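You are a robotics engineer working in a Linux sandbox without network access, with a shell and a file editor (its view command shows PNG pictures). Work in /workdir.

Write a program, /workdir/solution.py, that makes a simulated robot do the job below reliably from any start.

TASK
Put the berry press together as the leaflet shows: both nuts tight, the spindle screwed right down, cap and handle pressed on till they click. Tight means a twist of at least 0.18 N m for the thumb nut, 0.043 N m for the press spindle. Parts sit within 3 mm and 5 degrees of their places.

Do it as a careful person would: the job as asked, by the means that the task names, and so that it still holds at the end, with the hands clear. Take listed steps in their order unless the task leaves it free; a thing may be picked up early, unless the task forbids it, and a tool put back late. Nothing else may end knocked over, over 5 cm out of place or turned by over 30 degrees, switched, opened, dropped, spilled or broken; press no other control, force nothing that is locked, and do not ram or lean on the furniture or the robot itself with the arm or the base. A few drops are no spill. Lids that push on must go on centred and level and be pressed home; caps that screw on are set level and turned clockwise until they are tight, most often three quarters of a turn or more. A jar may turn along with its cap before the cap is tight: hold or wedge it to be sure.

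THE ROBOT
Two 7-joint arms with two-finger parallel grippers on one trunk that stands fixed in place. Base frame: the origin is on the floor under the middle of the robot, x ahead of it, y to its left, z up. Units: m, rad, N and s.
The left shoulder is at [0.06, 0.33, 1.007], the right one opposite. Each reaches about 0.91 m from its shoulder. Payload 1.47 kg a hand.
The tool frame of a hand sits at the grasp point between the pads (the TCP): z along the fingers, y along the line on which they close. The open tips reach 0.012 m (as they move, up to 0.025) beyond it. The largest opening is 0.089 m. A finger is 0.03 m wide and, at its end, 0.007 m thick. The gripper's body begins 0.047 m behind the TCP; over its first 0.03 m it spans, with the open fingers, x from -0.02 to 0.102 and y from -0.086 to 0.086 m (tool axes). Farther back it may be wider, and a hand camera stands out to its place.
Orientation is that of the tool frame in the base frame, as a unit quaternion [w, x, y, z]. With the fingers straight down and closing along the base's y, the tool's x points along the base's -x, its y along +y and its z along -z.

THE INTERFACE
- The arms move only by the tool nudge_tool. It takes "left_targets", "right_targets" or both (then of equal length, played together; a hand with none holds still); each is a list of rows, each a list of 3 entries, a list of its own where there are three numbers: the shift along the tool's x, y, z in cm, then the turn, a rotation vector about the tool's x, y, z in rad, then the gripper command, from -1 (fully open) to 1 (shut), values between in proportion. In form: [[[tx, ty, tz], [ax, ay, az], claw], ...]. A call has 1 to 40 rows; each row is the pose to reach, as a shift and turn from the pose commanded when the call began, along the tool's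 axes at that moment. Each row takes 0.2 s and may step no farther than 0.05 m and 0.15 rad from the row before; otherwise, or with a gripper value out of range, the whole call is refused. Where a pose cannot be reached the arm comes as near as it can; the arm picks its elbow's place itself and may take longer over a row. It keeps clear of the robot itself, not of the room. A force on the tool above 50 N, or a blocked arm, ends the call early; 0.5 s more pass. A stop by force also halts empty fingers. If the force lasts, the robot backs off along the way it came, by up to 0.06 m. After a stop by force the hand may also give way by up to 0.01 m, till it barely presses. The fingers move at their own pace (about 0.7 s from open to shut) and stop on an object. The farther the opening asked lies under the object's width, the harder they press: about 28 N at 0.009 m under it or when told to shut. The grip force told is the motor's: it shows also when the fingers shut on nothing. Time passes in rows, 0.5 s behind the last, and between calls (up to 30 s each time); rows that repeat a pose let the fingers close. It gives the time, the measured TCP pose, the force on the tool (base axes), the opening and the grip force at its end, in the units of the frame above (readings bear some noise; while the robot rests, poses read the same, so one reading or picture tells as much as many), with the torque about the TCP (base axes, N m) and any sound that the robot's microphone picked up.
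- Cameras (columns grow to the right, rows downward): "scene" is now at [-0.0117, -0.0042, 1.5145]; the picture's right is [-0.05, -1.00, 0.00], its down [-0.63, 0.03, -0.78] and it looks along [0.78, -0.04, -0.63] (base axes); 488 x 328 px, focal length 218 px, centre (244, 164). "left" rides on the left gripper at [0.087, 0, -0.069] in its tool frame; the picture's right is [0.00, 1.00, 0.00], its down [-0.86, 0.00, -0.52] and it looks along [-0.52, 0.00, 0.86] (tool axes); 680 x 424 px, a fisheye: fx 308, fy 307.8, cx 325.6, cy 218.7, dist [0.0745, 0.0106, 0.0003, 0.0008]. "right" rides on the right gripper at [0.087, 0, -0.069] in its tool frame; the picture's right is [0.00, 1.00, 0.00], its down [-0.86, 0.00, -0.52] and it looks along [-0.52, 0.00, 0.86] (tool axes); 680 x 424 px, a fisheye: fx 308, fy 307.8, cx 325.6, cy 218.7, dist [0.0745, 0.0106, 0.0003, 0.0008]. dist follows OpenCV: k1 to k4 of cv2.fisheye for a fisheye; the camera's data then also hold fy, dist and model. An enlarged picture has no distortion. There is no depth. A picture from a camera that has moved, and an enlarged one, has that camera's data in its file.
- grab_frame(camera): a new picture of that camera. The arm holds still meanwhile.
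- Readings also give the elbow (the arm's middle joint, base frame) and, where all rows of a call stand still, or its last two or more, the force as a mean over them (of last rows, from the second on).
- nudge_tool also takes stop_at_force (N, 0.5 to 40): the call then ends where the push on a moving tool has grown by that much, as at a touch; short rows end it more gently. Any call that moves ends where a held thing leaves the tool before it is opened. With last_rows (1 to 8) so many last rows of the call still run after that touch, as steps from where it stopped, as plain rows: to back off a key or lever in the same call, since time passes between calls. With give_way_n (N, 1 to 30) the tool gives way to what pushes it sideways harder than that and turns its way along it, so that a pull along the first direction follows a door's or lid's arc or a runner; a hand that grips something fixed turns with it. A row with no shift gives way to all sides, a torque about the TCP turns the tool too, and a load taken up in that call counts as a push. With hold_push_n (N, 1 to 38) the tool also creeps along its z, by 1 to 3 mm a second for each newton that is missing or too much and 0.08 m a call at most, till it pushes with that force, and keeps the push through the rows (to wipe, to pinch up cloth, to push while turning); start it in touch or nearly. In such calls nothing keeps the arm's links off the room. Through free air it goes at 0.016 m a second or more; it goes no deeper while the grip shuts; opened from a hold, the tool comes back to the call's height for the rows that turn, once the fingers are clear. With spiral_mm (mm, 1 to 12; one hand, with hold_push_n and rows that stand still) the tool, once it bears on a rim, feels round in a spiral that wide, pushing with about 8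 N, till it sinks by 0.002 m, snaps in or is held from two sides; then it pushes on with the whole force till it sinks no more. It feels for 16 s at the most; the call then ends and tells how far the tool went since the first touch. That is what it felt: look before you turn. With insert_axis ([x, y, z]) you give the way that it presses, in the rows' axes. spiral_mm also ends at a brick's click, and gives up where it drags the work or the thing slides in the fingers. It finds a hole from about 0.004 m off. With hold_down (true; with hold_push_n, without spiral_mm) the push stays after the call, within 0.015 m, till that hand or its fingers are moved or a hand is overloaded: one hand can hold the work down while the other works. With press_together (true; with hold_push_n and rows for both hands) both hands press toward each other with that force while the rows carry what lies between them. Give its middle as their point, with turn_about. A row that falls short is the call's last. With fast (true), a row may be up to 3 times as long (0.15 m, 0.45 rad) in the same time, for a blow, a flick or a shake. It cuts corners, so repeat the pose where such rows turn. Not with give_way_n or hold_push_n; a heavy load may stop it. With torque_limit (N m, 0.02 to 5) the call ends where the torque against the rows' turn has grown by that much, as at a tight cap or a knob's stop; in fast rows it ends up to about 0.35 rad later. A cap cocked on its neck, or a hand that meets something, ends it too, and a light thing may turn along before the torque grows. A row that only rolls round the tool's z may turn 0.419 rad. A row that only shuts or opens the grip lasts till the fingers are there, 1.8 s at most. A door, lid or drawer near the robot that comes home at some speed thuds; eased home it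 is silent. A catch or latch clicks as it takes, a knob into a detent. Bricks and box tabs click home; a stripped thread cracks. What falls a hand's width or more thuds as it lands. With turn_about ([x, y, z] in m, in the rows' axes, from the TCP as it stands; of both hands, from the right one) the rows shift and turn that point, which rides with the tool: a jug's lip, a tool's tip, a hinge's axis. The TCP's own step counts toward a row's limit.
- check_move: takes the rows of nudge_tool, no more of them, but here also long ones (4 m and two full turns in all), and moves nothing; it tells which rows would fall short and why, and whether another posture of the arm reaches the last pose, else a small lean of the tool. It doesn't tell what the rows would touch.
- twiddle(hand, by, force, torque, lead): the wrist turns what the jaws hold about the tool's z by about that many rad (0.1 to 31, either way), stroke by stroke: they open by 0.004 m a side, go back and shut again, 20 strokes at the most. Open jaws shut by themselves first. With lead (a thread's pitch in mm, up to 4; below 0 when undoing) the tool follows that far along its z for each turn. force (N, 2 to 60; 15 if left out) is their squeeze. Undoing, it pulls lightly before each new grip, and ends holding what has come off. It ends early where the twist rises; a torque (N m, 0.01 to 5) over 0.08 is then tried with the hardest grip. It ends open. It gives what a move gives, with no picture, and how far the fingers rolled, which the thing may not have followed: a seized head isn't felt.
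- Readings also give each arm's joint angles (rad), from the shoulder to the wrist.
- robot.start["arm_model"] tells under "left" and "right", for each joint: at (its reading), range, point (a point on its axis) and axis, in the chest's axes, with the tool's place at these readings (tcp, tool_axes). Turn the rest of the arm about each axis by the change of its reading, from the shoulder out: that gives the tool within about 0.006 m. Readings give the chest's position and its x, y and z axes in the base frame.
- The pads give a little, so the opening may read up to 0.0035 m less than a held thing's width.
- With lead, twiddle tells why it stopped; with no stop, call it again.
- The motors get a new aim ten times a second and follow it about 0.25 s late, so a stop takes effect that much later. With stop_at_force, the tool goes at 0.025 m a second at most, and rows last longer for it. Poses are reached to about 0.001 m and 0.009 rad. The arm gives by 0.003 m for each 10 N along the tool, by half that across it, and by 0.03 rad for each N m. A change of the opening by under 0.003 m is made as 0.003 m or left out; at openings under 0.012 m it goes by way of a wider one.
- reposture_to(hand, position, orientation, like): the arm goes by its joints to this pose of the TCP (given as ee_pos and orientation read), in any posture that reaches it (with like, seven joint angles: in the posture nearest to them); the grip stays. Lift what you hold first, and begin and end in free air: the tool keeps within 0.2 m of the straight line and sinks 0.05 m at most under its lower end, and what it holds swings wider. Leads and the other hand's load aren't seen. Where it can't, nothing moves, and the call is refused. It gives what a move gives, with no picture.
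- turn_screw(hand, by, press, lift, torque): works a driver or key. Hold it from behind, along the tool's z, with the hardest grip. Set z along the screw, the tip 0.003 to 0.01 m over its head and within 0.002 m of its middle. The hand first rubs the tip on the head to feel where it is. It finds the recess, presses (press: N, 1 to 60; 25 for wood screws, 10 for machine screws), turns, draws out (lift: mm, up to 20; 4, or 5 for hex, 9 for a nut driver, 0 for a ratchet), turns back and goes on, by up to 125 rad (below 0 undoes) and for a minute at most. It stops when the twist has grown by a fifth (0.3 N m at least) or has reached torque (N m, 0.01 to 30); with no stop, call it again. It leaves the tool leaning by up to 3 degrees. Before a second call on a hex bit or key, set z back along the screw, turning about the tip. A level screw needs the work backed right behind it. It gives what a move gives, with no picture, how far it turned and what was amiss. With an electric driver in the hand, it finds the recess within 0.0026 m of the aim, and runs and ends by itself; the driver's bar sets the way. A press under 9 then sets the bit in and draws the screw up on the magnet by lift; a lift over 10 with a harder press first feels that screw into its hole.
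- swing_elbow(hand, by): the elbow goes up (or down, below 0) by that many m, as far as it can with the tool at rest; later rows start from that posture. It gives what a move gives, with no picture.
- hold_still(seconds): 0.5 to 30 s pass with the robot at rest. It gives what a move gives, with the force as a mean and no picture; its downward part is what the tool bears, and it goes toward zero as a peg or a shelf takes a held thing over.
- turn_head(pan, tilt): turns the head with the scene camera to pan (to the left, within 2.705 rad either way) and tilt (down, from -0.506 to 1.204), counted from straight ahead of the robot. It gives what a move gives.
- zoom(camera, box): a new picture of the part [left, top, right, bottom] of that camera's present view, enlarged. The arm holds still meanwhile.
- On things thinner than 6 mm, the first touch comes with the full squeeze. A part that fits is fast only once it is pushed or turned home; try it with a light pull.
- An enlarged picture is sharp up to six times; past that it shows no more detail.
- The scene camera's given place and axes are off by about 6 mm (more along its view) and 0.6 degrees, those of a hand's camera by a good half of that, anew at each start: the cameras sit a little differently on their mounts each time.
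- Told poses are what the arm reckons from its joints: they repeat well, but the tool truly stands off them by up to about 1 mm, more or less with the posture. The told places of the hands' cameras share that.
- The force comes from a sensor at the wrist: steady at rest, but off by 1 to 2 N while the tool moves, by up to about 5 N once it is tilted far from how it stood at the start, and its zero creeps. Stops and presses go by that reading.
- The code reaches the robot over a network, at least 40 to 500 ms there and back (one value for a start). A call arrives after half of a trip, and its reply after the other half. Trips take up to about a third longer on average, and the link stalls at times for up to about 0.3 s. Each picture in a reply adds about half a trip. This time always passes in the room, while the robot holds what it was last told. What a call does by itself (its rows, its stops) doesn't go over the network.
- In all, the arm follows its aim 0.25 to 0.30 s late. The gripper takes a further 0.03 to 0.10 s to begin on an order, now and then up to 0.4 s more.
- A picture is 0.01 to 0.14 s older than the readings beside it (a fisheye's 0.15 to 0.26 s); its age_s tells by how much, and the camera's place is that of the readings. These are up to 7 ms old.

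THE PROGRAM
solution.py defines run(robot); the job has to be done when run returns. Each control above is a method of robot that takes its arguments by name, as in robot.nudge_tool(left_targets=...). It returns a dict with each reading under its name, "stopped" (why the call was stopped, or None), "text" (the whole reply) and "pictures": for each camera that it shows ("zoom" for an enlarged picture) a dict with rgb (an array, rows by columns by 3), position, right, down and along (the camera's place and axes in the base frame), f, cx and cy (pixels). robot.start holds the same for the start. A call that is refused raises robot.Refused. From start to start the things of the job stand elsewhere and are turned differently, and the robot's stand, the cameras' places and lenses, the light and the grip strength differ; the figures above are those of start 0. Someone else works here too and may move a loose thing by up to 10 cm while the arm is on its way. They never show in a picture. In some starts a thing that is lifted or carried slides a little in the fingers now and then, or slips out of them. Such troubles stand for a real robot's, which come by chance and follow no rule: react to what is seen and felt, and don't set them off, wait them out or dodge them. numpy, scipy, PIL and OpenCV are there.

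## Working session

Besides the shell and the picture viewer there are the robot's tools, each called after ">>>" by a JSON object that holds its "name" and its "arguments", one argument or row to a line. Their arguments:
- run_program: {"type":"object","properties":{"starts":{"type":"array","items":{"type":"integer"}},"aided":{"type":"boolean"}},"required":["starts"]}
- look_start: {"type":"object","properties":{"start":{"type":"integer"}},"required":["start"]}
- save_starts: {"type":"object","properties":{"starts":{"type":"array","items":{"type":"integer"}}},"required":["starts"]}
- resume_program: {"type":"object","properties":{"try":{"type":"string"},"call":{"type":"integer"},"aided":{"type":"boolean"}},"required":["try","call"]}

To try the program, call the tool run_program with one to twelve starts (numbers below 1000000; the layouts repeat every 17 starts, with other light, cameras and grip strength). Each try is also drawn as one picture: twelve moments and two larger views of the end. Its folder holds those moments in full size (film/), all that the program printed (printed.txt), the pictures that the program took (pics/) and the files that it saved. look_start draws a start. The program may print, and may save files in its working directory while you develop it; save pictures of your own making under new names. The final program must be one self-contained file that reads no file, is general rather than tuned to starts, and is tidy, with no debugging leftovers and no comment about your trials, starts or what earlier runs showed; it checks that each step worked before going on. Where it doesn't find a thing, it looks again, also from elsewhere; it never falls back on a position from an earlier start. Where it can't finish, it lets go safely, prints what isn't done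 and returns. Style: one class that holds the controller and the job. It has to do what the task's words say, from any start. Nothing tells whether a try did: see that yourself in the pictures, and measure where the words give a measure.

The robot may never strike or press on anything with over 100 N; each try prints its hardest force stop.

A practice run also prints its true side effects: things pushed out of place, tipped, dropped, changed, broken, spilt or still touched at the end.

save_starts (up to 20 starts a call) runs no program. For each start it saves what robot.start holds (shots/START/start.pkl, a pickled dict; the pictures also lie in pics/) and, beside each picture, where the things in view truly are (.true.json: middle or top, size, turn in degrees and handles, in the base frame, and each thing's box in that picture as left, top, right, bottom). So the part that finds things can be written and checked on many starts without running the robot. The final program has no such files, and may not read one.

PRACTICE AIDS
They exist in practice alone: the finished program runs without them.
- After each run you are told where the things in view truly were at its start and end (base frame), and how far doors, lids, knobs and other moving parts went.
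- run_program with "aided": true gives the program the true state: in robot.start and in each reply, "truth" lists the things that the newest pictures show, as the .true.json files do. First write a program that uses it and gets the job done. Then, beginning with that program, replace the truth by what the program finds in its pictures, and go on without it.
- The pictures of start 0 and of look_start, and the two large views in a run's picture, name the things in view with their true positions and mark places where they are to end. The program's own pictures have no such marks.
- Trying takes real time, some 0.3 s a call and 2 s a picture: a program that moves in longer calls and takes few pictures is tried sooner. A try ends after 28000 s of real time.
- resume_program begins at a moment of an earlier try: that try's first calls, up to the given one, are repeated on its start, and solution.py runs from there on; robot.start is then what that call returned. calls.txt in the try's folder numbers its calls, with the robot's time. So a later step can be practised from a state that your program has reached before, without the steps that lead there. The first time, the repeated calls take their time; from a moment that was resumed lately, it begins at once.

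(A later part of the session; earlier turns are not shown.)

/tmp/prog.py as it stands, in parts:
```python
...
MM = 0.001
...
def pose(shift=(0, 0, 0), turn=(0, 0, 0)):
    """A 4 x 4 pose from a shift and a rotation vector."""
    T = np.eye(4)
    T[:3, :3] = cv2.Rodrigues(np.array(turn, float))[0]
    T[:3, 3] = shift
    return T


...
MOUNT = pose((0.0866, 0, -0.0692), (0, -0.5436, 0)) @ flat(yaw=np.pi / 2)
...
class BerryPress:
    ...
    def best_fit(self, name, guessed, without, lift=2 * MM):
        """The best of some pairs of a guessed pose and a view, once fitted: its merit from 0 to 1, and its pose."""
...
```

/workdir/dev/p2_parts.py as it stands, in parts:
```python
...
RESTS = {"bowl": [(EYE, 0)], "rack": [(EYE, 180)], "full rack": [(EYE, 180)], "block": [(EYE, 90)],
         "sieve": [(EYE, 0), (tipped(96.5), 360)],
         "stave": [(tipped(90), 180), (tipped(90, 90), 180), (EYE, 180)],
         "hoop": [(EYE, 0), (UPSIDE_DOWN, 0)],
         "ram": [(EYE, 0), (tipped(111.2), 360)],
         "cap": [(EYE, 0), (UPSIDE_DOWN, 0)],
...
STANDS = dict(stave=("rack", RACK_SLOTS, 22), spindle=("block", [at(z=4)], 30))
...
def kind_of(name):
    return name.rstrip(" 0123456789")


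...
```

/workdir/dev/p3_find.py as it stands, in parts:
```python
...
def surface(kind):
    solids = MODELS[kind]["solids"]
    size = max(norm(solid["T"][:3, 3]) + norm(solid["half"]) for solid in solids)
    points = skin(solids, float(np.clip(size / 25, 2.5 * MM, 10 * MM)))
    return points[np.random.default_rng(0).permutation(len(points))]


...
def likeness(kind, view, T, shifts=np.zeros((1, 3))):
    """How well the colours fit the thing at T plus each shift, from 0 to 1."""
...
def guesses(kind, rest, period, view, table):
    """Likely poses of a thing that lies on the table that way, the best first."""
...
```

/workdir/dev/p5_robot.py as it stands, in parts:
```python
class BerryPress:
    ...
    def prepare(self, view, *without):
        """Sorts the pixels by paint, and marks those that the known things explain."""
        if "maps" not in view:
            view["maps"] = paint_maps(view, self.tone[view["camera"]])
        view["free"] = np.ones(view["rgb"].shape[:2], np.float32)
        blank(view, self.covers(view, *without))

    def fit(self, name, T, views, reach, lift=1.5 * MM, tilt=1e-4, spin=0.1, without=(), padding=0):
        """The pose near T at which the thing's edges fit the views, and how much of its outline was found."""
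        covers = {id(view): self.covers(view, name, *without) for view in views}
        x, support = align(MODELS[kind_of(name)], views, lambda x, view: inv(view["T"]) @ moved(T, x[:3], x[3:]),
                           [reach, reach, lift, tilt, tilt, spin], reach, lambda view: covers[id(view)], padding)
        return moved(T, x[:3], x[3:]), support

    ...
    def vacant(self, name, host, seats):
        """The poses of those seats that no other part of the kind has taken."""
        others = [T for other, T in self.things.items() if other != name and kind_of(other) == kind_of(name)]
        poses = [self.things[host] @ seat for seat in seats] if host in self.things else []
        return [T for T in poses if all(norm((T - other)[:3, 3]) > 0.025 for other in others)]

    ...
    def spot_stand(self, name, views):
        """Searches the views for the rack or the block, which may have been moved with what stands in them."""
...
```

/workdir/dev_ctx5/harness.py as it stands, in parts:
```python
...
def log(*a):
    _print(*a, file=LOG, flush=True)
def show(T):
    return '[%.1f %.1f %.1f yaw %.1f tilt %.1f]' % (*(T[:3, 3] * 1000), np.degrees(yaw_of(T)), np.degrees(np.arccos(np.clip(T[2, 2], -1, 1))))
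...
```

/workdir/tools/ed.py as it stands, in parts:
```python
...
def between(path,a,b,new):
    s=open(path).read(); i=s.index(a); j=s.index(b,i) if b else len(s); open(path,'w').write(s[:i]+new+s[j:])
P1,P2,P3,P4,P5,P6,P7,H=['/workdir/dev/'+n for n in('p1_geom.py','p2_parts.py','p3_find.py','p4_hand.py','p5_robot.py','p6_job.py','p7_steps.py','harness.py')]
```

```bash
cd /workdir && cat dev/p7_steps.py dev/harness.py dev/e11.py dev/e12.py tools/build.py tools/ed.py tools/py
```

```text
    # ------------------------------------------------------------ the steps of the leaflet

    def insert(self, name):
        """Fetches a part and lowers it to a free seat, unless it is there, and keeps hold of it; gives the seat's pose."""
        host, seats, depth = SEATS[kind_of(name)]
        for _ in range(5):
            there, free = self.in_place(name), self.vacant(name, host, seats)
            if there:
                nearest = min(free, key=lambda T: norm((T - self.things[name])[:2, 3]))
                free = [moved(nearest, UP * (self.things[name] - nearest)[2, 3])]
            goals = np.vstack([turned(T, SYMMETRY[kind_of(name)]) for T in free])
            goal = self.take(name, goals, True, 0 if there else depth * MM)
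            if goal is not None:
                seat = inv(self.things[host]) @ goal
                if there:
                    self.move(moved(self.tool(), (goal - self.tool())[:3, 3] * [1, 1, 0]), step=0.002)
                else:
                    self.lift(0.04)
                    self.lower_into(host, seat, depth * MM)
                return self.things[host] @ seat
            if there:
                break
            self.stage(name, free)
        raise RuntimeError(f"no grip on the {name} suits its place")

    def confirm(self, name, seat):
        """Looks whether a part that has been let go sits in its seat."""
        self.things[name] = seat
        view = self.look_at(self.points_of(name), 0.012)
        T, support = self.fit(name, seat, [view], 3 * MM, lift=2 * MM, tilt=0.02)
        log('CONFIRM', name, rel(inv(seat) @ T), '%.2f' % support)
        if support < 0.25 or norm((T - seat)[:3, 3]) > 4 * MM:
            self.lost[name] = self.forget(name)[:3, 3]
            raise RuntimeError(f"the {name} is not in its place")

    def in_place(self, name):
        return self.hosts.get(name) == SEATS[kind_of(name)][0]

    def put_in(self, name):
        if not self.in_place(name):
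            seat = self.insert(name)
            self.let_go(SEATS[kind_of(name)][0])
            self.confirm(name, seat)

    def put_stave_in(self):
        """Puts in the nearest of the staves that are left."""
        self.put_in(min(STAVES, key=lambda name: (self.in_place(name), norm(self.things[name][:3, 3] - SHOULDERS["left"]))))

    def touch_top(self, name):
        """Sets the shut fingertips on the middle of a part's top; gives the height of that in the pan."""
        top = self.things[name][:3, 3] + UP * (surface(kind_of(name))[:, 2].max() + fingertip(0))
        hand = min(SHOULDERS, key=lambda hand: max(stretch(hand, upright(top, 0)), 0.98) + 0.001 * (hand != self.hand))
        self.use(hand)
        self.gap[hand], T = 0, upright(top, bearing(hand, top))
        self.travel(moved(T, UP * 0.02))
        self.move(moved(T, UP * 0.009), step=0.01)
        if not self.feel(moved(T, -UP * 0.012), 3, step=0.002):
            self.lost[name] = self.forget(name)[:3, 3]
            raise RuntimeError(f"the {name} is not in its place")
        return self.tool()[2, 3] - fingertip(0) - self.things["pan"][2, 3]

    def press_on(self, name):
        """Puts a part on and presses it straight down, ever harder, until it clicks."""
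        if not self.in_place(name):
            self.sounds = []
            self.put_in(name)
        log('TOP', name, '%.1f' % (1000 * self.touch_top(name)))
        rest, pushed = self.force(), np.zeros(3)
        for _ in range(16):
            force = self.force() - rest
            if force[2] > 41 or "snap" in self.sounds and force[2] > 12:
                break
            step = np.clip(force * 0.5 * MM, -2 * MM, 2 * MM) * [1, 1, 0] - UP * 2.5 * MM
            pushed += step
            self.move(moved(self.tool(), step))
        self.move(moved(self.tool(), -pushed), moved(self.tool(), UP * 0.02 - pushed), step=0.005)
        log('TOP', name, '%.1f' % (1000 * self.touch_top(name)), [sound for sound in self.sounds if sound])
        self.move(moved(self.tool(), UP * 0.02), step=0.01)
        if "snap" not in self.sounds:
            raise RuntimeError(f"the {name} did not click")

    def screw_on(self, name):
        """Sets a screw on its thread and turns it until it is tight and right down."""
        (host, _, _), (lead, torque, height) = SEATS[kind_of(name)], THREADS[kind_of(name)]
        self.things[name], self.hosts[name], self.load = self.insert(name), host, None
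        for _ in range(6):
            stopped = self.call("twiddle", hand=self.hand, by=25, lead=lead, force=15, torque=torque)["stopped"]
            if stopped:
                break
        self.gap[self.hand] = self.opening()
        self.move(drawn_in(self.hand, backed(self.tool(), 0.05), 0.99), step=0.02)
        self.things[name][2, 3] = self.things["pan"][2, 3] + height * MM
        view = self.look_at(self.points_of(name), 0.012)
        T, support = self.fit(name, self.things[name], [view], 4 * MM, lift=4 * MM, spin=0.5)
        log('CONFIRM', name, rel(inv(self.things[name]) @ T), '%.2f' % support)
        rise = self.touch_top(name) - surface(kind_of(name))[:, 2].max() - height * MM
        log('RISE', name, '%.1f' % (rise * 1000), stopped)
        self.things[name][2, 3] += rise
        self.move(moved(self.tool(), UP * 0.02), step=0.01)
        if rise > 3 * MM or "twist" not in (stopped or ""):
            raise RuntimeError(f"the {name} is not screwed down tight")

    def get_ready(self):
        views = self.survey()
        self.calibrate("right")
        self.calibrate("left")
        self.refine(views)
        self.lost = {name: self.things["pan"][:3, 3] for name in [*NUTS, *SEATS, "block"]
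                     if name not in self.things and name not in ("stave", "nut")}

    def steps(self):
        yield "look over the table", self.get_ready
        yield "bring the pan within reach", self.bring_pan_near
        yield "put the sieve in", functools.partial(self.put_in, "sieve")
        for name in STAVES:
            yield f"put {name} in", self.put_stave_in
        for step, name in ((self.put_in, "hoop"), (self.put_in, "ram"), (self.press_on, "cap"), (self.put_in, "yoke"),
                           (self.screw_on, "nut 1"), (self.screw_on, "nut 2"), (self.screw_on, "spindle"), (self.press_on, "handle")):
            yield f"{step.__name__.replace('_', f' the {name} ')}", functools.partial(step, name)

    # ------------------------------------------------------------ seeing it through

    def recover(self):
        """After a mishap: gets the hand clear and empty, and finds what is lost."""
        if self.load:
            self.feel(drawn_in(self.hand, moved(self.tool(), UP * 0.03), 0.99), 18)
            self.put_away()
        elif self.tool()[2, 3] < 1.05:
            self.set_fingers(max(self.gap[self.hand], self.opening() + 4 * MM))
            self.feel(drawn_in(self.hand, backed(self.tool(), 0.04), 0.99), 12)

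    def persist(self, step):
        """Does a step, and tries again after a mishap; gives whether it got done."""
        for attempt in range(8):
            try:
                if attempt:
                    self.recover()
                for name in list(self.lost):
                    self.look_for(name)
                step()
                return True
            except (RuntimeError, self.robot.Refused) as trouble:
                print(f"Trouble: {trouble}"[:160])
        return False

    def run(self):
        steps = self.steps()
        for words, step in steps:
            if not self.persist(step):
                print("Not done:", ", ".join([words] + [words for words, _ in steps]))
                self.persist(self.recover)
                break
        else:
            print("The berry press is together.")
        self.persist(self.park)


# ======== development harness
import json, pickle, time, traceback, base64, zlib
np.set_printoptions(precision=4, suppress=True, linewidth=200)
LOG = open('log.txt', 'a')
def log(*a):
    _print(*a, file=LOG, flush=True)
def show(T):
    return '[%.1f %.1f %.1f yaw %.1f tilt %.1f]' % (*(T[:3, 3] * 1000), np.degrees(yaw_of(T)), np.degrees(np.arccos(np.clip(T[2, 2], -1, 1))))
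def rel(T):
    return '[%.2f %.2f %.2f | %.2f %.2f %.2f]' % (*(T[:3, 3] * 1000), *np.degrees(turn_of(T)))
COUNT = dict(calls=0, zooms=0)
_call, _picture = BerryPress.call, BerryPress.picture
def call(self, control, **k):
    t = time.time(); r = _call(self, control, **k); COUNT['calls'] += 1
    if control == 'check_move':
        log('  #%d check' % COUNT['calls'], r['text'][:200])
    elif control != 'zoom':
        hs = [h for h in SHOULDERS if h + '_targets' in k or k.get('hand') == h]
        for h in hs or ['right']:
            log('  #%d t=%.0f %s %s n=%d %s pos %s F %s M %s op %.1f q %s%s' % (COUNT['calls'], r.get('t', -1), control, h, len(k.get(h + '_targets', [])), {a: b for a, b in k.items() if 'targets' not in a and a != 'hand'} or '',
                np.round(np.array(r[h + '_ee_pos']) * 1000, 1).tolist(), r[h + '_ft_force'], r[h + '_torque'], r[h + '_opening'] * 1000, ' '.join('%.1f' % q for q in r[h + '_joint angles']), ' STOP ' + r['stopped'].split('; the commanded')[0].replace('the force on the tool changed by as much as was asked', 'asked').replace('stopped in ', '') if r['stopped'] else ''))
        extra = {a: b for a, b in r.items() if not a.startswith(('left_', 'right_', 'chest', 'head', 'left joints', 'right joints', 'stopped in')) and a not in ('t', 'text', 'stopped', 'pictures', 'truth')}
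        if extra: log('     extra', extra)
    return r
def picture(self, box):
    v = _picture(self, box); camera = self.hand; v['id'] = COUNT['zooms']; COUNT['zooms'] += 1
    with open('views.pkl', 'ab') as f: pickle.dump(dict({k: x for k, x in v.items() if k in ('camera', 'f', 'T', 'centre', 'tool', 'fingers', 'load', 'id')}, state={k: x for k, x in self.__dict__.items() if k not in ('robot', 'reading')}, opening=self.opening()), f)
    log('  #%d picture %d %s f=%.0f' % (COUNT['calls'], v['id'], camera, v['f']))
    return v
BerryPress.call, BerryPress.picture = call, picture
def checkpoint(self, label):
    state = {k: v for k, v in self.__dict__.items() if k not in ('robot', 'reading')}
    state['reading'] = {k: v for k, v in self.reading.items() if k not in ('pictures', 'truth')}
    pickle.dump((state, dict(COUNT)), open('cp_%d.pkl' % COUNT['calls'], 'wb'))
    log('CHECKPOINT', COUNT['calls'], label, 't=%.0f' % self.reading.get('t', 0), 'cpu %.0f' % time.process_time())
def restore(robot):
    if 'STATE' not in globals():
        return BerryPress(robot)
    b = BerryPress.__new__(BerryPress); b.doubts, b.awkward, b.posture = {}, [], {}; state, count = pickle.loads(zlib.decompress(base64.b64decode(STATE)))
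    b.__dict__.update(state); b.robot = robot; COUNT.update(count)
    return b
_fit = BerryPress.fit
def traced(name, fmt=None):
    old = getattr(BerryPress, name, None)
    if old is None: return
    def new(self, *a, **k):
        t = time.process_time(); log('>', name, *[x for x in a if isinstance(x, (str, int, float, bool))])
        before = dict(self.things); held = self.load
        try:
            r = old(self, *a, **k)
        except Exception as e:
            log('<', name, 'FAILED', repr(e)); raise
        notes = ['%s %s d %s' % (n, show(T), rel(moved(T @ inv(moved(before[n], -before[n][:3, 3])), -before[n][:3, 3])) if n in before else '') for n, T in self.things.items()
                 if (n not in before or not np.allclose(before[n], T)) and (n not in self.hosts or n in [x for x in a if isinstance(x, str)] or n not in before)]
        if self.load and (not held or not np.allclose(held[1], self.load[1])): notes.append('held ' + rel(self.load[1]) + (' d ' + rel(inv(held[1]) @ self.load[1]) if held else ''))
        log('<', name, 'cpu %.1f' % (time.process_time() - t), r if isinstance(r, (str, int, float, bool)) else '', '; '.join(notes) if fmt != 'quiet' else '')
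        return r
    setattr(BerryPress, name, new)
for _n in 'survey calibrate refine locate check_load take let_go pull_pan stage lower_into look_for put_away recover'.split(): traced(_n)
def fit(self, name, *a, **k):
    T, s = _fit(self, name, *a, **k)
    if getattr(self, 'verbose', False): log('    fit', name, show(T), '%.2f' % s)
    return T, s
BerryPress.fit = fit
_print = print
def print(*a):
    _print(*a); log('PRINT', *a)
def run(robot):
    b = restore(robot); b.verbose = False
    done = getattr(b, 'done', 0)
    try:
        for k, (words, step) in enumerate(b.steps()):
            if k < done: continue
            log('=====', words)
            ok = b.persist(step)
            if not ok:
                print('GAVE UP at', words); break
            b.done = k + 1; checkpoint(b, words)
        else: print('ALL DONE')
        b.lost = {}; b.persist(b.park)
    except Exception:
        print(traceback.format_exc()[-600:]); log(traceback.format_exc())
    print('t %.0f calls %d cpu %.0f' % (b.reading['t'], COUNT['calls'], time.process_time()))
def run(robot):
    b = restore(robot); rng = np.random.default_rng(int(robot.start['right_ee_pos'][0] * 1e4))
    b.persist(b.get_ready); b.persist(b.bring_pan_near)
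    for k in range(rng.integers(2, 6)): b.persist(b.put_stave_in)
    checkpoint(b, 'ready')
    drops = []
    def drop(name, where):
        goal = b.take(name, np.array(alike(kind_of(name), moved(b.things[name], UP * 0.1))), False)
        if goal is None: return
        b.lift(0.04); held = b.load[1]; here = b.tool() @ held
        if where == 'rack': p = b.things['rack'][:3, 3] + rng.uniform(-1, 1, 3) * [0.05, 0.08, 0] + UP * 0.125
        if where == 'pan': p = b.things['pan'][:3, 3] + heading(rng.uniform(0, 7)) * rng.uniform(0, 0.085) + UP * (0.18 if kind_of(name) == 'stave' else 0.23)
        b.travel(drawn_in(b.hand, moved(b.tool(), p - here[:3, 3]))); b.load = None; b.set_fingers(WIDEST); b.call('hold_still', seconds=2)
        p = p * [1, 1, 0] + UP * (b.table + 0.04); first = COUNT['zooms']
        b.circle(p, 0.22); wide = b.reading.get('truth')
        r = b.call('grab_frame', camera='scene'); seen = {tuple(t['centre']): t for t in list(wide['things'] if isinstance(wide, dict) else wide) + list(r['truth']['things'] if isinstance(r['truth'], dict) else r['truth'])}
        known = [(T @ at(z=47.5 if kind_of(n) == 'stave' else 8))[:3, 3] for n, T in b.things.items() if kind_of(n) == kind_of(name)] + [np.array(d['true']['centre']) for d in drops if kind_of(d['name']) == kind_of(name) and d['true']]
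        cands = [t for t in seen.values() if t['name'].endswith(kind_of(name))]
        t = max(cands, key=lambda t: min([norm(k - t['centre']) for k in known] + [1])) if cands else None
        if t: b.circle(np.array(t['centre']), 0.03 + max(t['size']) / 2)
        drops.append(dict(name=name, where=where, first=first, last=COUNT['zooms'], true=t, all=list(seen.values())))
        log('DROP', name, where, t); pickle.dump(drops, open('drops.pkl', 'wb'))
    left = [n for n in STAVES if not b.in_place(n)]; rng.shuffle(left)
    todo = list(zip(left[:4], ['rack', 'pan', 'rack', 'pan'])) + [(n, 'pan') for n in ['sieve', 'nut 1', 'cap', 'nut 2', 'handle', 'spindle', 'yoke', 'ram', 'hoop']]
    for name, where in todo:
        try: drop(name, where)
        except Exception as e:
            log(traceback.format_exc()); print(name, repr(e)[:80])
            try: b.load = None; b.recover()
            except Exception: pass
        b.lost = {}
    print([(d['name'], d['true'] and d['true']['tilt']) for d in drops])
import sys,glob,base64,zlib
src=''.join(open(p).read() for p in sorted(glob.glob('/workdir/dev/p[0-9]*.py')))
if sys.argv[1]=='final':
    src+='\n\ndef run(robot):\n    BerryPress(robot).run()\n'
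else:
    src+=open('/workdir/dev/harness.py').read()
    if len(sys.argv)>2: src+='STATE = %r\n'%base64.b64encode(zlib.compress(open(f'/workdir/runs/{sys.argv[2]}/cp_{sys.argv[3]}.pkl','rb').read())).decode()
    src+=open('/workdir/dev/'+sys.argv[1]+'.py').read()
compile(src,'solution.py','exec'); open('/workdir/solution.py','w').write(src); print(len(src.splitlines()),'lines')
def sub(path,old,new):
    s=open(path).read(); assert s.count(old)==1,(path,s.count(old),old[:60]); open(path,'w').write(s.replace(old,new))
def between(path,a,b,new):
    s=open(path).read(); i=s.index(a); j=s.index(b,i) if b else len(s); open(path,'w').write(s[:i]+new+s[j:])
P1,P2,P3,P4,P5,P6,P7,H=['/workdir/dev/'+n for n in('p1_geom.py','p2_parts.py','p3_find.py','p4_hand.py','p5_robot.py','p6_job.py','p7_steps.py','harness.py')]
#!/bin/bash
export OMP_NUM_THREADS=1 OPENBLAS_NUM_THREADS=1 PYTHONPATH=$PYTHONPATH:/workdir/tools
exec python3 "$@"
```

```bash
cd /workdir && grep -n "def spot" -A22 dev_ctx5/p5_robot.py | head -80; cat tools/det.py tools/h1.py tools/dry.py tools/ds.py tools/sl.sh; nproc; free -g
```

```text
262:    def spot(self, name, views, least, every_way=False):
263-        """Searches the views for a loose part, on the table or where it may sit; notes it if it is found."""
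264-        kind = kind_of(name)
265-        options = [(*self.search(name, views, RESTS[kind] if every_way else RESTS[kind][:1]), None)]
266-        for host, seats, _ in [places[kind] for places in ((STANDS, SEATS) if every_way else (STANDS,)) if kind in places]:
267-            for view in views:
268-                self.prepare(view, name, *self.family(self.hosts.get(host, host)))
269-            merit, T = self.best_fit(name, itertools.product(self.vacant(name, host, seats), views), ())
270-            options.append((1.4 * merit, T, host))
271-        merit, T, host = max(options, key=lambda option: option[0])
272-        log('    spot', name, ['%.2f' % option[0] for option in options], T is not None and show(T))
273-        if merit > least:
274-            self.things[name] = T
275-            if host:
276-                self.hosts[name] = host
277-
278:    def spot_stand(self, name, views):
279-        """Searches the views for the rack or the block, which may have been moved with what stands in them."""
280-        members = self.family(name)
281-        shape = "full rack" if name == "rack" and (len(members) > 5 or name not in self.things) else name
282-        merit, T = self.search(shape, views, RESTS[shape], members)
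283-        log('    spot stand', name, '%.2f' % merit, T is not None and show(T))
284-        if merit > 0.35:
285-            before = self.things.get(name, T)
286-            self.note(name, min(turned(T, RESTS[shape][0][1]), key=lambda option: norm(option - before)))
287-        return merit > 0.35
288-
289-    # ------------------------------------------------------------ getting to know the table
290-
291-    def overview(self, hand, x, y):
292-        """A picture from high over this point of the table."""
293-        self.use(hand)
294-        if not self.load:
295-            self.gap[hand] = WIDEST
296-        self.travel(drawn_in(hand, upright((x, y, 1.09), 0.0, (0.45, 0))))
297-        return self.picture((121, 0, 531, 290))
298-
299-    def sweep(self, x):
300-        """Pictures of the whole table, from a row of points at that distance."""
from off import *
for r in sys.argv[1:]:
    s=int(r.split('start')[1]); V=lviews(r,[1,2,3,4] if '011' in r else [0,1,2,3]); tr=truth(s); b=BerryPress(Fake(s)); t=time.time()
    if '011' in r: V=[V[1],V[0],V[3],V[2]]
    b.tone={h:table_tone([v for v in V if v['camera']==h]) for h in SHOULDERS}
    S=BerryPress.search; M={}
    def search(name,*a,**k):
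        r=S(b,name,*a,**k); M[name]=r[0]; return r
    b.search=search
    b.find_pan(V); b.find_top(V); b.find_leaflet(V[1::2]); b.find_things(V)
    out=[]
    for n,T in b.things.items():
        e=[(norm(U[:2,3]-T[:2,3]),np.degrees(wrap(yaw_of(U)-yaw_of(T)))) for k,U in tr if k==kind_of(n)]
        if e and (min(e)[0]>0.013 or n=='pan' and abs(min(e)[1])>3): out.append('BAD %s %.0f %.0f'%(n,min(e)[0]*1000,min(e)[1]))
    print(s,'t %.0f'%(time.time()-t),len(b.things),'z %.3f'%b.table,'leaf',show(b.things['leaflet']),'%.2f'%b.fit('leaflet',b.things['leaflet'],V[1::2],0.008)[1],' '.join('%s %.2f'%(k[:6],m) for k,m in M.items()),out,'edge %.2f'%(0.5-b.inside_top([0.5,0])))
    pickle.dump(dict(things=b.things,top=b.top,table=b.table,hosts=b.hosts),open(f'/workdir/v/world{s%17}.pkl','wb'))
from ds import *
import off
run=sys.argv[1]; only=sys.argv[3:]; ims=[]; extra={}
off.log=lambda *a: print(*a,end=' ')
for name,ids in dataset(run):
    V=lviews('/workdir/runs/'+run,ids); b=BerryPress(Fake(0)); b.__dict__.update(V[0]['state']); b.things.update(extra); kind=kind_of(name); t=time.time()
    if only and kind not in only: continue
    ok=b.find_part(name,V); print('t %.0f'%(time.time()-t),flush=True)
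    if ok:
        extra[name]=T=b.things[name]; ims+= [overlay(b,v,name,T,size=200,pad=14) for v in V]
sheet('/workdir/v/%s.png'%sys.argv[2],ims,6)
from off import *
import traceback
class Dry(BerryPress):
    def __init__(s,n):
        super().__init__(Fake(n)); s.__dict__.update(pickle.load(open(f'/workdir/v/world{n}.pkl','rb'))); s.hand='left'; s.notes=[]; s.worst=1
        for k,T in list(s.things.items()):
            if k not in s.hosts: s.note(k,resting(kind_of(k),T,s.table) if k!='pan' else flat(*T[:2,3],s.table,yaw_of(T)))
        for h in SHOULDERS: s.hand=h; s.setp(upright(SHOULDERS[h]*[1,1.4,1]+[0.36,0,0.09],0.0))
    def setp(s,T):
        x,y,z,w=Rotation.from_matrix(T[:3,:3]).as_quat(); s.reading[s.hand+'_ee_pos']=T[:3,3].copy(); s.reading[s.hand+'_orientation']=[w,x,y,z]
        q=list(s.reading[s.hand+'_joint angles']); q[6]=0; s.reading[s.hand+'_joint angles']=q
    def play(s,poses,**o):
        s.setp(poses[-1]); s.reading[s.hand+'_opening']=s.gap[s.hand] or getattr(s,'w',0)
    def travel(s,goal):
        mv=s.move
        def move(*ways,**k):
            cl=s.cloud(); op=s.opening() if s.load else max(s.opening(),s.gap[s.hand]); R=s.route(ways,0.02,0.2,0)
            c=[s.clearance(s.hand,T,op,cl,s.carried()) for T in R]
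            if min(c)<min(0.002,c[0]-0.001): s.notes.append('TIGHT%.0f@%d/%d'%(min(c)*1000,np.argmin(c),len(c)))
            mv(*ways,**k)
        s.move=move; super().travel(goal); del s.move
    def grip(s,name,grip,width):
        s.w=width; T=s.things[name]@grip; super().grip(name,grip,width); s.notes.append('%s%s%.0f'%(name.replace('stave ','s').replace(' ','')+':',s.hand[0],np.degrees(np.arccos(min(1,-T[2,2])))))
    def locate(s,name,reach=0): return True
    def check_load(s,held): pass
    def look_for(s,name): del s.lost[name]
    def call(s,*a,**k): return {}
    def confirm(s,name,seat): s.things[name]=seat
    def reaches(s,hand,ways): s.use(hand); return True
    def lower_into(s,host,seat,depth):
        T=s.things[host]@seat@inv(s.load[1]); s.travel(drawn_in(s.hand,moved(T,UP*(depth+0.018)),0.99)); s.move(T)
    def press_on(s,n): s.put_in(n)
    def screw_on(s,n):
        seat=s.insert(n); s.let_go(SEATS[kind_of(n)][0]); s.things[n]=seat; s.things[n][2,3]=s.things['pan'][2,3]+THREADS[kind_of(n)][2]*MM
    def pull_pan(s,hand,grip,shift): s.notes.append('pull %s %s'%(hand[0],(shift[:2]*1000).round())); s.note('pan',moved(s.things['pan'],shift))
    def get_ready(s): pass
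if __name__=='__main__':
  for n in map(int,sys.argv[1:]):
    b=Dry(n); t=time.time()
    try:
        for words,step in b.steps(): step()
    except Exception as e:
        b.notes.append('FAIL '+words+' '+(repr(e) if isinstance(e,RuntimeError) else traceback.format_exc()))
    print(n,'t%.0f'%(time.time()-t),'short %.0f'%(1000*b.shortfall(b.things['pan'])),' '.join(x for x in b.notes if not (x[0]=='s' and x[1].isdigit() and x.endswith('l0'))),flush=True)
from off import *
import re
def dataset(run):
    D='/workdir/runs/'+run; name=None; ids=[]; out=[]; holding=False
    for l in open(D+'/log.txt'):
        m=re.match(r'> take (.*) False',l)
        if m: name=m.group(1)
        if 'hold_still' in l: ids=[]; holding=True
        m=re.search(r'picture (\d+) ',l)
        if m and holding:
            ids.append(int(m.group(1)))
            if len(ids)==3: out.append((name,ids)); holding=False
    return out
if __name__=='__main__':
    for r in '023_start18','023_start20','023_start22','023_start24': print(r,dataset(r))
#!/bin/bash
# short log: sl.sh RUN FROM_PATTERN NLINES [all]
awk -v p="$2" '$0~p{f=1} f' /workdir/runs/$1/log.txt | grep -v "^> \| check \|^< check_load\|^< lower_into\|^< recover" | sed 's/ M \[[^]]*\]//; s/ q [-0-9. ]*/ /; s/nudge_tool //; s/cpu [0-9.]* //; s/stop_at_force/sf/' | ( [ -n "$4" ] && cat || grep -v "^  #[0-9]* t=[0-9]* [lr][a-z]* n=[0-9]*  pos" ) | cut -c1-190 | head -$3
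2
               total        used        free      shared  buff/cache   available
Mem:               3           0           3           0           0           3
Swap:              0           0           0
```

```bash
cd /workdir && grep -n "def best_fit" -A22 dev_ctx5/p5_robot.py; cat tools/off.py tools/ov.py; grep -n "kind_of" -r dev/p*.py | wc -l
```

```text
242:    def best_fit(self, name, guessed, without, lift=2 * MM):
243-        """The best of some pairs of a guessed pose and a view, once fitted: its merit from 0 to 1, and its pose."""
244-        kind, best = kind_of(name), (0.0, None)
245-        reach = max(4 * MM, 0.09 * np.abs(surface(kind)[:, :2]).max())
246-        for T, view in guessed:
247-            for _ in range(2):
248-                T, support = self.fit(name, T, [view], reach, lift, without=without)
249-            best = max(best, (support * likeness(kind, view, T)[0], T), key=lambda guess: guess[0])
250-        return best
251-
252-    def search(self, name, views, rests, without=(), table=None):
253-        """The best place for the thing on the table that one of the views shows: its merit and its pose."""
254-        found = []
255-        for view in views:
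256-            self.prepare(view, name, *without)
257-            for rest, period in rests:
258-                found += [(*guess, view) for guess in guesses(kind_of(name), rest, period, view, table or self.table)[:3]]
259-        found.sort(key=lambda guess: -guess[0])
260-        return self.best_fit(name, [guess[1:] for guess in found[:6 + 2 * len(rests)]], without, 0.012 if table else 2 * MM)
261-
262-    def spot(self, name, views, least, every_way=False):
263-        """Searches the views for a loose part, on the table or where it may sit; notes it if it is found."""
264-        kind = kind_of(name)
# offline access to the program
import sys,time,json; sys.path.insert(0,'/workdir/tools')
from lv import *
log=lambda *a:None
PARTS=sorted(glob.glob('/workdir/dev/p[0-9]*.py'))
exec(compile(''.join(open(p).read() for p in PARTS),'/tmp/prog.py','exec')); open('/tmp/prog.py','w').write(''.join(open(p).read() for p in PARTS))
def show(T): return '[%.1f %.1f %.1f yaw %.1f tilt %.1f]' % (*(T[:3, 3] * 1000), np.degrees(yaw_of(T)), np.degrees(np.arccos(np.clip(T[2, 2], -1, 1))))
def rel(T): return '[%.2f %.2f %.2f | %.2f %.2f %.2f]' % (*(T[:3, 3] * 1000), *np.degrees(turn_of(T)))
def truth(s):
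    th={}
    for f in glob.glob(f'/workdir/shots/{s%17}/pics/*.true.json'):
        for t in json.load(open(f))['things']: th[(t['name'],*t['centre'][:2])]=t
    out=[]
    for t in th.values():
        k=t['name'].split()[-1]; T=flat(*t['centre'][:2],0.74,np.radians(t['yaw']))
        if k=='pan': T=T@at(0,13.5)
        if k=='stave': T=T@at(0,0,6,90)
        if k!='spindle': out.append((k,T))
    return out
class Fake:
    Refused=ValueError
    def __init__(s,n=0): s.start=pickle.load(open(f'/workdir/shots/{n%17}/start.pkl','rb'))
def lviews(D,ids=None):
    V=views(D,ids)
    for v in V:
        if 'fingers' not in v: v['fingers']=placed(finger_solids(v['opening']),inv(MOUNT)) if 'opening' in v else []
        v.setdefault('load',[])
    return V
def overlay(b,v,name,T,gain=1.6,size=500,pad=25,without=()):
    s=outline(MODELS[kind_of(name)],inv(v['T'])@T,v,b.covers(v,name,*without)); im=(255*(v['rgb']/255.)**(1/gain)).astype(np.uint8)
    if len(s['index'])<4: return cv2.resize(im,(size,size))
    off,st=find_edges(v,s,3.0); px=s['pixels']; lo=np.maximum(px.min(0)-pad,0).astype(int); hi=np.minimum(px.max(0)+pad,680).astype(int)
    im=im[lo[1]:hi[1],lo[0]:hi[0]]; k=size/max(im.shape[:2]); im=cv2.resize(im,None,fx=k,fy=k,interpolation=cv2.INTER_CUBIC)
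    for p,o,t in zip((px-lo+0.5)*k-0.5,off,st): cv2.circle(im,(int(p[0]*8),int(p[1]*8)),9,(0,255,255) if abs(o)<1.5 and t>0.4 else (255,0,255),-1,cv2.LINE_AA,3)
    return im
def state(run,cp):
    st,_=pickle.load(open(f'/workdir/runs/{run}/cp_{cp}.pkl','rb')); b=BerryPress(Fake(0)); b.__dict__.update(st); return b
from off import *
import re
def logged(run):
    """picture id -> (name, support, pose after locate)"""
    L=open(f'/workdir/runs/{run}/log.txt').read().split('\n'); out={}
    for i,l in enumerate(L):
        m=re.match(r'    locate (.*) ([-0-9.]+)$',l)
        if m:
            pid=int(L[i-1].split()[2]); name=m.group(1)
            for l2 in L[i+1:]:
                if l2.startswith('< locate'):
                    mm=re.search(re.escape(name)+r' \[([-0-9.]+) ([-0-9.]+) ([-0-9.]+) yaw ([-0-9.]+) tilt ([-0-9.]+)\]',l2)
                    if mm:
                        x,y,z,yaw,tilt=map(float,mm.groups()); out[pid]=(name,float(m.group(2)),at(x,y,z,yaw)@tipped(tilt if tilt>10 else 0),int(L[i-1].split()[0][1:]))
                    break
    return out
def before(run,call):
    cps=[int(re.findall(r'cp_(\d+)',p)[0]) for p in glob.glob(f'/workdir/runs/{run}/cp_*.pkl')]
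    return state(run,max(c for c in cps if c<=call))
if __name__=='__main__':
    ims=[]
    for a in sys.argv[1:]:
        run,pid=a.split(':'); pid=int(pid); name,s,T,call=logged(run)[pid]; b=before(run,call); v=lviews('/workdir/runs/'+run,[pid])[0]
        T=b.fit(name,T,[v],4*MM,0.3*MM,0.004)[0]; T,s2=b.fit(name,T,[v],1.5*MM,0.3*MM,0.004); b.prepare(v,name)
        print(a,name,s,'%.2f'%s2,'like %.2f'%likeness(kind_of(name),v,T)[0],show(T)); ims.append(overlay(b,v,name,T,size=420))
    sheet('/workdir/v/a.png',ims,4)
36
```

```bash
cd /workdir && cat > /tmp/p1.py <<'EOF'
from ed import *
between(P5,'    def search(self, name','    def spot_stand(','''    def best_fit(self, name, guessed, without, lift):
        """The best of some pairs of a guessed pose and a view, once fitted: its merit from 0 to 1, and its pose."""
        kind, best = kind_of(name), (0.0, None)
        reach = max(4 * MM, 0.09 * np.abs(surface(kind)[:, :2]).max())
        for T, view in guessed:
            for _ in range(2):
                T, support = self.fit(name, T, [view], reach, lift, without=without)
            best = max(best, (support * likeness(kind, view, T)[0], T), key=lambda guess: guess[0])
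        return best

    def search(self, name, views, table, without=()):
        """The best place for the thing, standing as usual, that one of the views shows: its merit and its pose."""
        found, lift = [], 0.012 if not self.table else 2 * MM if self.mount[self.hand] is MOUNT else 0.3 * MM
        for view in views:
            self.prepare(view, name, *without)
            found += [(*guess, view) for guess in guesses(kind_of(name), *RESTS[kind_of(name)][0], view, table)[:3]]
        found.sort(key=lambda guess: -guess[0])
        return self.best_fit(name, [guess[1:] for guess in found[:8]], without, lift)

    def spot(self, name, views, least):
        """Searches the views for a loose part that stands as usual, on the table or in its stand; notes it if it is found."""
        merit, T = self.search(name, views, self.table)
        host, seats, _ = STANDS.get(kind_of(name), (None, [], 0))
        for view in views if host else ():
            self.prepare(view, name, host)
        standing, seat = self.best_fit(name, itertools.product(self.vacant(name, host, seats), views), (), 2 * MM)
        log('    spot', name, '%.2f %.2f' % (merit, standing), T is not None and show(T))
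        if 1.4 * standing > max(merit, least):
            self.things[name], self.hosts[name] = seat, host
        elif merit > least:
            self.things[name] = T

''')
EOF
tools/py /tmp/p1.py && sed -i 's/ok=b.find_part(name,V);/ok=b.find_part(name,V,0.01);/' tools/h1.py && sed -i "s/b=BerryPress(Fake(s)); t=time.time()/b=BerryPress(Fake(s)); b.hand='right'; t=time.time()/" tools/det.py && ls runs/018_start29 runs/019_start63 | head -30; (tools/py tools/det.py runs/018_start29 runs/019_start63 runs/021_start47 runs/021_start51 2>&1 | cut -c1-330)
```

```text
runs/018_start29:
calls.txt
film
film.png
log.txt
pics
printed.txt
solution.py
views.pkl
world.pkl

runs/019_start63:
film
film.png
log.txt
pics
printed.txt
solution.py
29 t 14 21 z 0.736 leaf [866.4 -133.5 738.3 yaw 1.2 tilt 0.0] 0.70 bowl 0.66 full r 0.67 block 0.58 yoke 0.69 hoop 0.69 ram 0.73 cap 0.90 handle 0.63 nut 1 0.82 nut 2 0.72 sieve 0.57 spindl 0.09 [] edge 0.33
Traceback (most recent call last):
  File "/workdir/tools/det.py", line 3, in <module>
    s=int(r.split('start')[1]); V=lviews(r,[1,2,3,4] if '011' in r else [0,1,2,3]); tr=truth(s); b=BerryPress(Fake(s)); b.hand='right'; t=time.time()
                                  ~~~~~~^^^^^^^^^^^^^^^^^^^^^^^^^^^^^^^^^^^^^^^^^^
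  File "/workdir/tools/off.py", line 24, in lviews
    V=views(D,ids)
  File "/workdir/tools/lv.py", line 4, in views
    V=[];f=open(D+'/views.pkl','rb')
           ~~~~^^^^^^^^^^^^^^^^^^^^^
FileNotFoundError: [Errno 2] No such file or directory: 'runs/019_start63/views.pkl'
```

```bash
cd /workdir && (tools/py tools/det.py runs/020_start63 runs/021_start47 runs/021_start51 runs/021_start36 2>&1 | cut -c1-330) & cd /workdir; (tools/py tools/det.py runs/021_start37 runs/020_start35 runs/020_start38 runs/020_start48 2>&1 | cut -c1-330); wait; du -sh runs; df -h /workdir | tail -1
```

```text
63 t 14 21 z 0.736 leaf [868.6 -134.2 737.6 yaw 0.9 tilt 0.0] 0.84 bowl 0.65 full r 0.76 block 0.49 yoke 0.80 hoop 0.61 ram 0.74 cap 0.83 handle 0.61 nut 1 0.56 nut 2 0.62 sieve 0.47 spindl 0.11 [] edge 0.39
47 t 13 21 z 0.733 leaf [864.3 101.1 733.6 yaw 7.1 tilt 0.0] 0.76 bowl 0.62 full r 0.61 block 0.79 yoke 0.82 hoop 0.56 ram 0.68 cap 0.91 handle 0.70 nut 1 0.78 nut 2 0.75 sieve 0.61 spindl 0.60 [] edge 0.33
51 t 14 21 z 0.736 leaf [860.4 117.1 734.9 yaw 9.4 tilt 0.0] 0.76 bowl 0.61 full r 0.82 block 0.78 yoke 0.81 hoop 0.66 ram 0.74 cap 0.84 handle 0.57 nut 1 0.64 nut 2 0.64 sieve 0.56 spindl 0.59 [] edge 0.39
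36 t 15 21 z 0.731 leaf [816.1 8.2 730.7 yaw -7.2 tilt 0.0] 0.85 bowl 0.63 full r 0.75 block 0.82 yoke 0.76 hoop 0.57 ram 0.69 cap 0.94 handle 0.62 nut 1 0.67 nut 2 0.64 sieve 0.52 spindl 0.57 [] edge 0.32
37 t 15 21 z 0.742 leaf [831.7 134.9 742.8 yaw -4.1 tilt 0.0] 0.76 bowl 0.63 full r 0.78 block 0.78 yoke 0.84 hoop 0.66 ram 0.70 cap 0.79 handle 0.55 nut 1 0.66 nut 2 0.64 sieve 0.67 spindl 0.46 [] edge 0.34
35 t 15 21 z 0.735 leaf [835.8 75.7 731.5 yaw -0.2 tilt 0.0] 0.80 bowl 0.67 full r 0.78 block 0.70 yoke 0.79 hoop 0.61 ram 0.79 cap 0.72 handle 0.57 nut 1 0.61 nut 2 0.63 sieve 0.67 spindl 0.47 [] edge 0.34
38 t 16 21 z 0.737 leaf [852.7 96.2 740.0 yaw 2.5 tilt 0.0] 0.55 bowl 0.44 full r 0.74 block 0.77 yoke 0.82 hoop 0.66 ram 0.76 cap 0.85 handle 0.66 nut 1 0.71 nut 2 0.65 sieve 0.61 spindl 0.45 [] edge 0.36
48 t 16 21 z 0.731 leaf [938.5 83.5 731.5 yaw 0.3 tilt 0.0] 0.75 bowl 0.38 full r 0.74 block 0.87 yoke 0.83 hoop 0.64 ram 0.74 cap 0.85 handle 0.66 nut 1 0.70 nut 2 0.67 sieve 0.49 spindl 0.50 [] edge 0.44
1.2G	runs
/dev/vda        252G  2.7G   79G   4% /
```

```bash
cd /workdir && cat tools/drop.py; ls v/world*.pkl | wc -l; for r in 023_start18 023_start20 023_start22 023_start24; do cat runs/$r/printed.txt | tail -3 | cut -c1-400; done
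```

```text
# dry run: parts in all their rests at random places
from dry import *
rng=np.random.default_rng(int(sys.argv[1]))
order=['sieve','stave 1','ram','spindle']
for n in map(int,sys.argv[2:]):
    b=Dry(n); out=[]
    import copy
    for words,step in b.steps():
        name=next((k for k in order if k in words),None)
        if name:
            if name=='stave 1': name=min(STAVES,key=lambda name: norm(b.things[name][:3, 3] - SHOULDERS["left"]))
            for k,(rest,period) in enumerate(RESTS[kind_of(name)]):
                if k==0 and kind_of(name) not in('stave','spindle'): continue
                c=copy.deepcopy(b); c.notes=[]; c.forget(name); pl=c.places_for(name,rest,360); T=pl[rng.integers(len(pl))][0]; c.things[name]=T; t=time.time()
                try:
                    c.insert(name); r=''
                except RuntimeError as e: r='FAIL '+str(e)+' '+show(c.things[name])
                print(n,name,k,show(T),'t%.0f'%(time.time()-t),' '.join(x.split(':')[-1] for x in c.notes),r,flush=True)
        step()
17
ram KeyError('right_ee_pos')
hoop KeyError('right_ee_pos')
[]
ram KeyError('right_ee_pos')
hoop KeyError('right_ee_pos')
[]
ram KeyError('right_ee_pos')
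hoop KeyError('right_ee_pos')
[]
ram KeyError('right_ee_pos')
hoop KeyError('right_ee_pos')
[]
```

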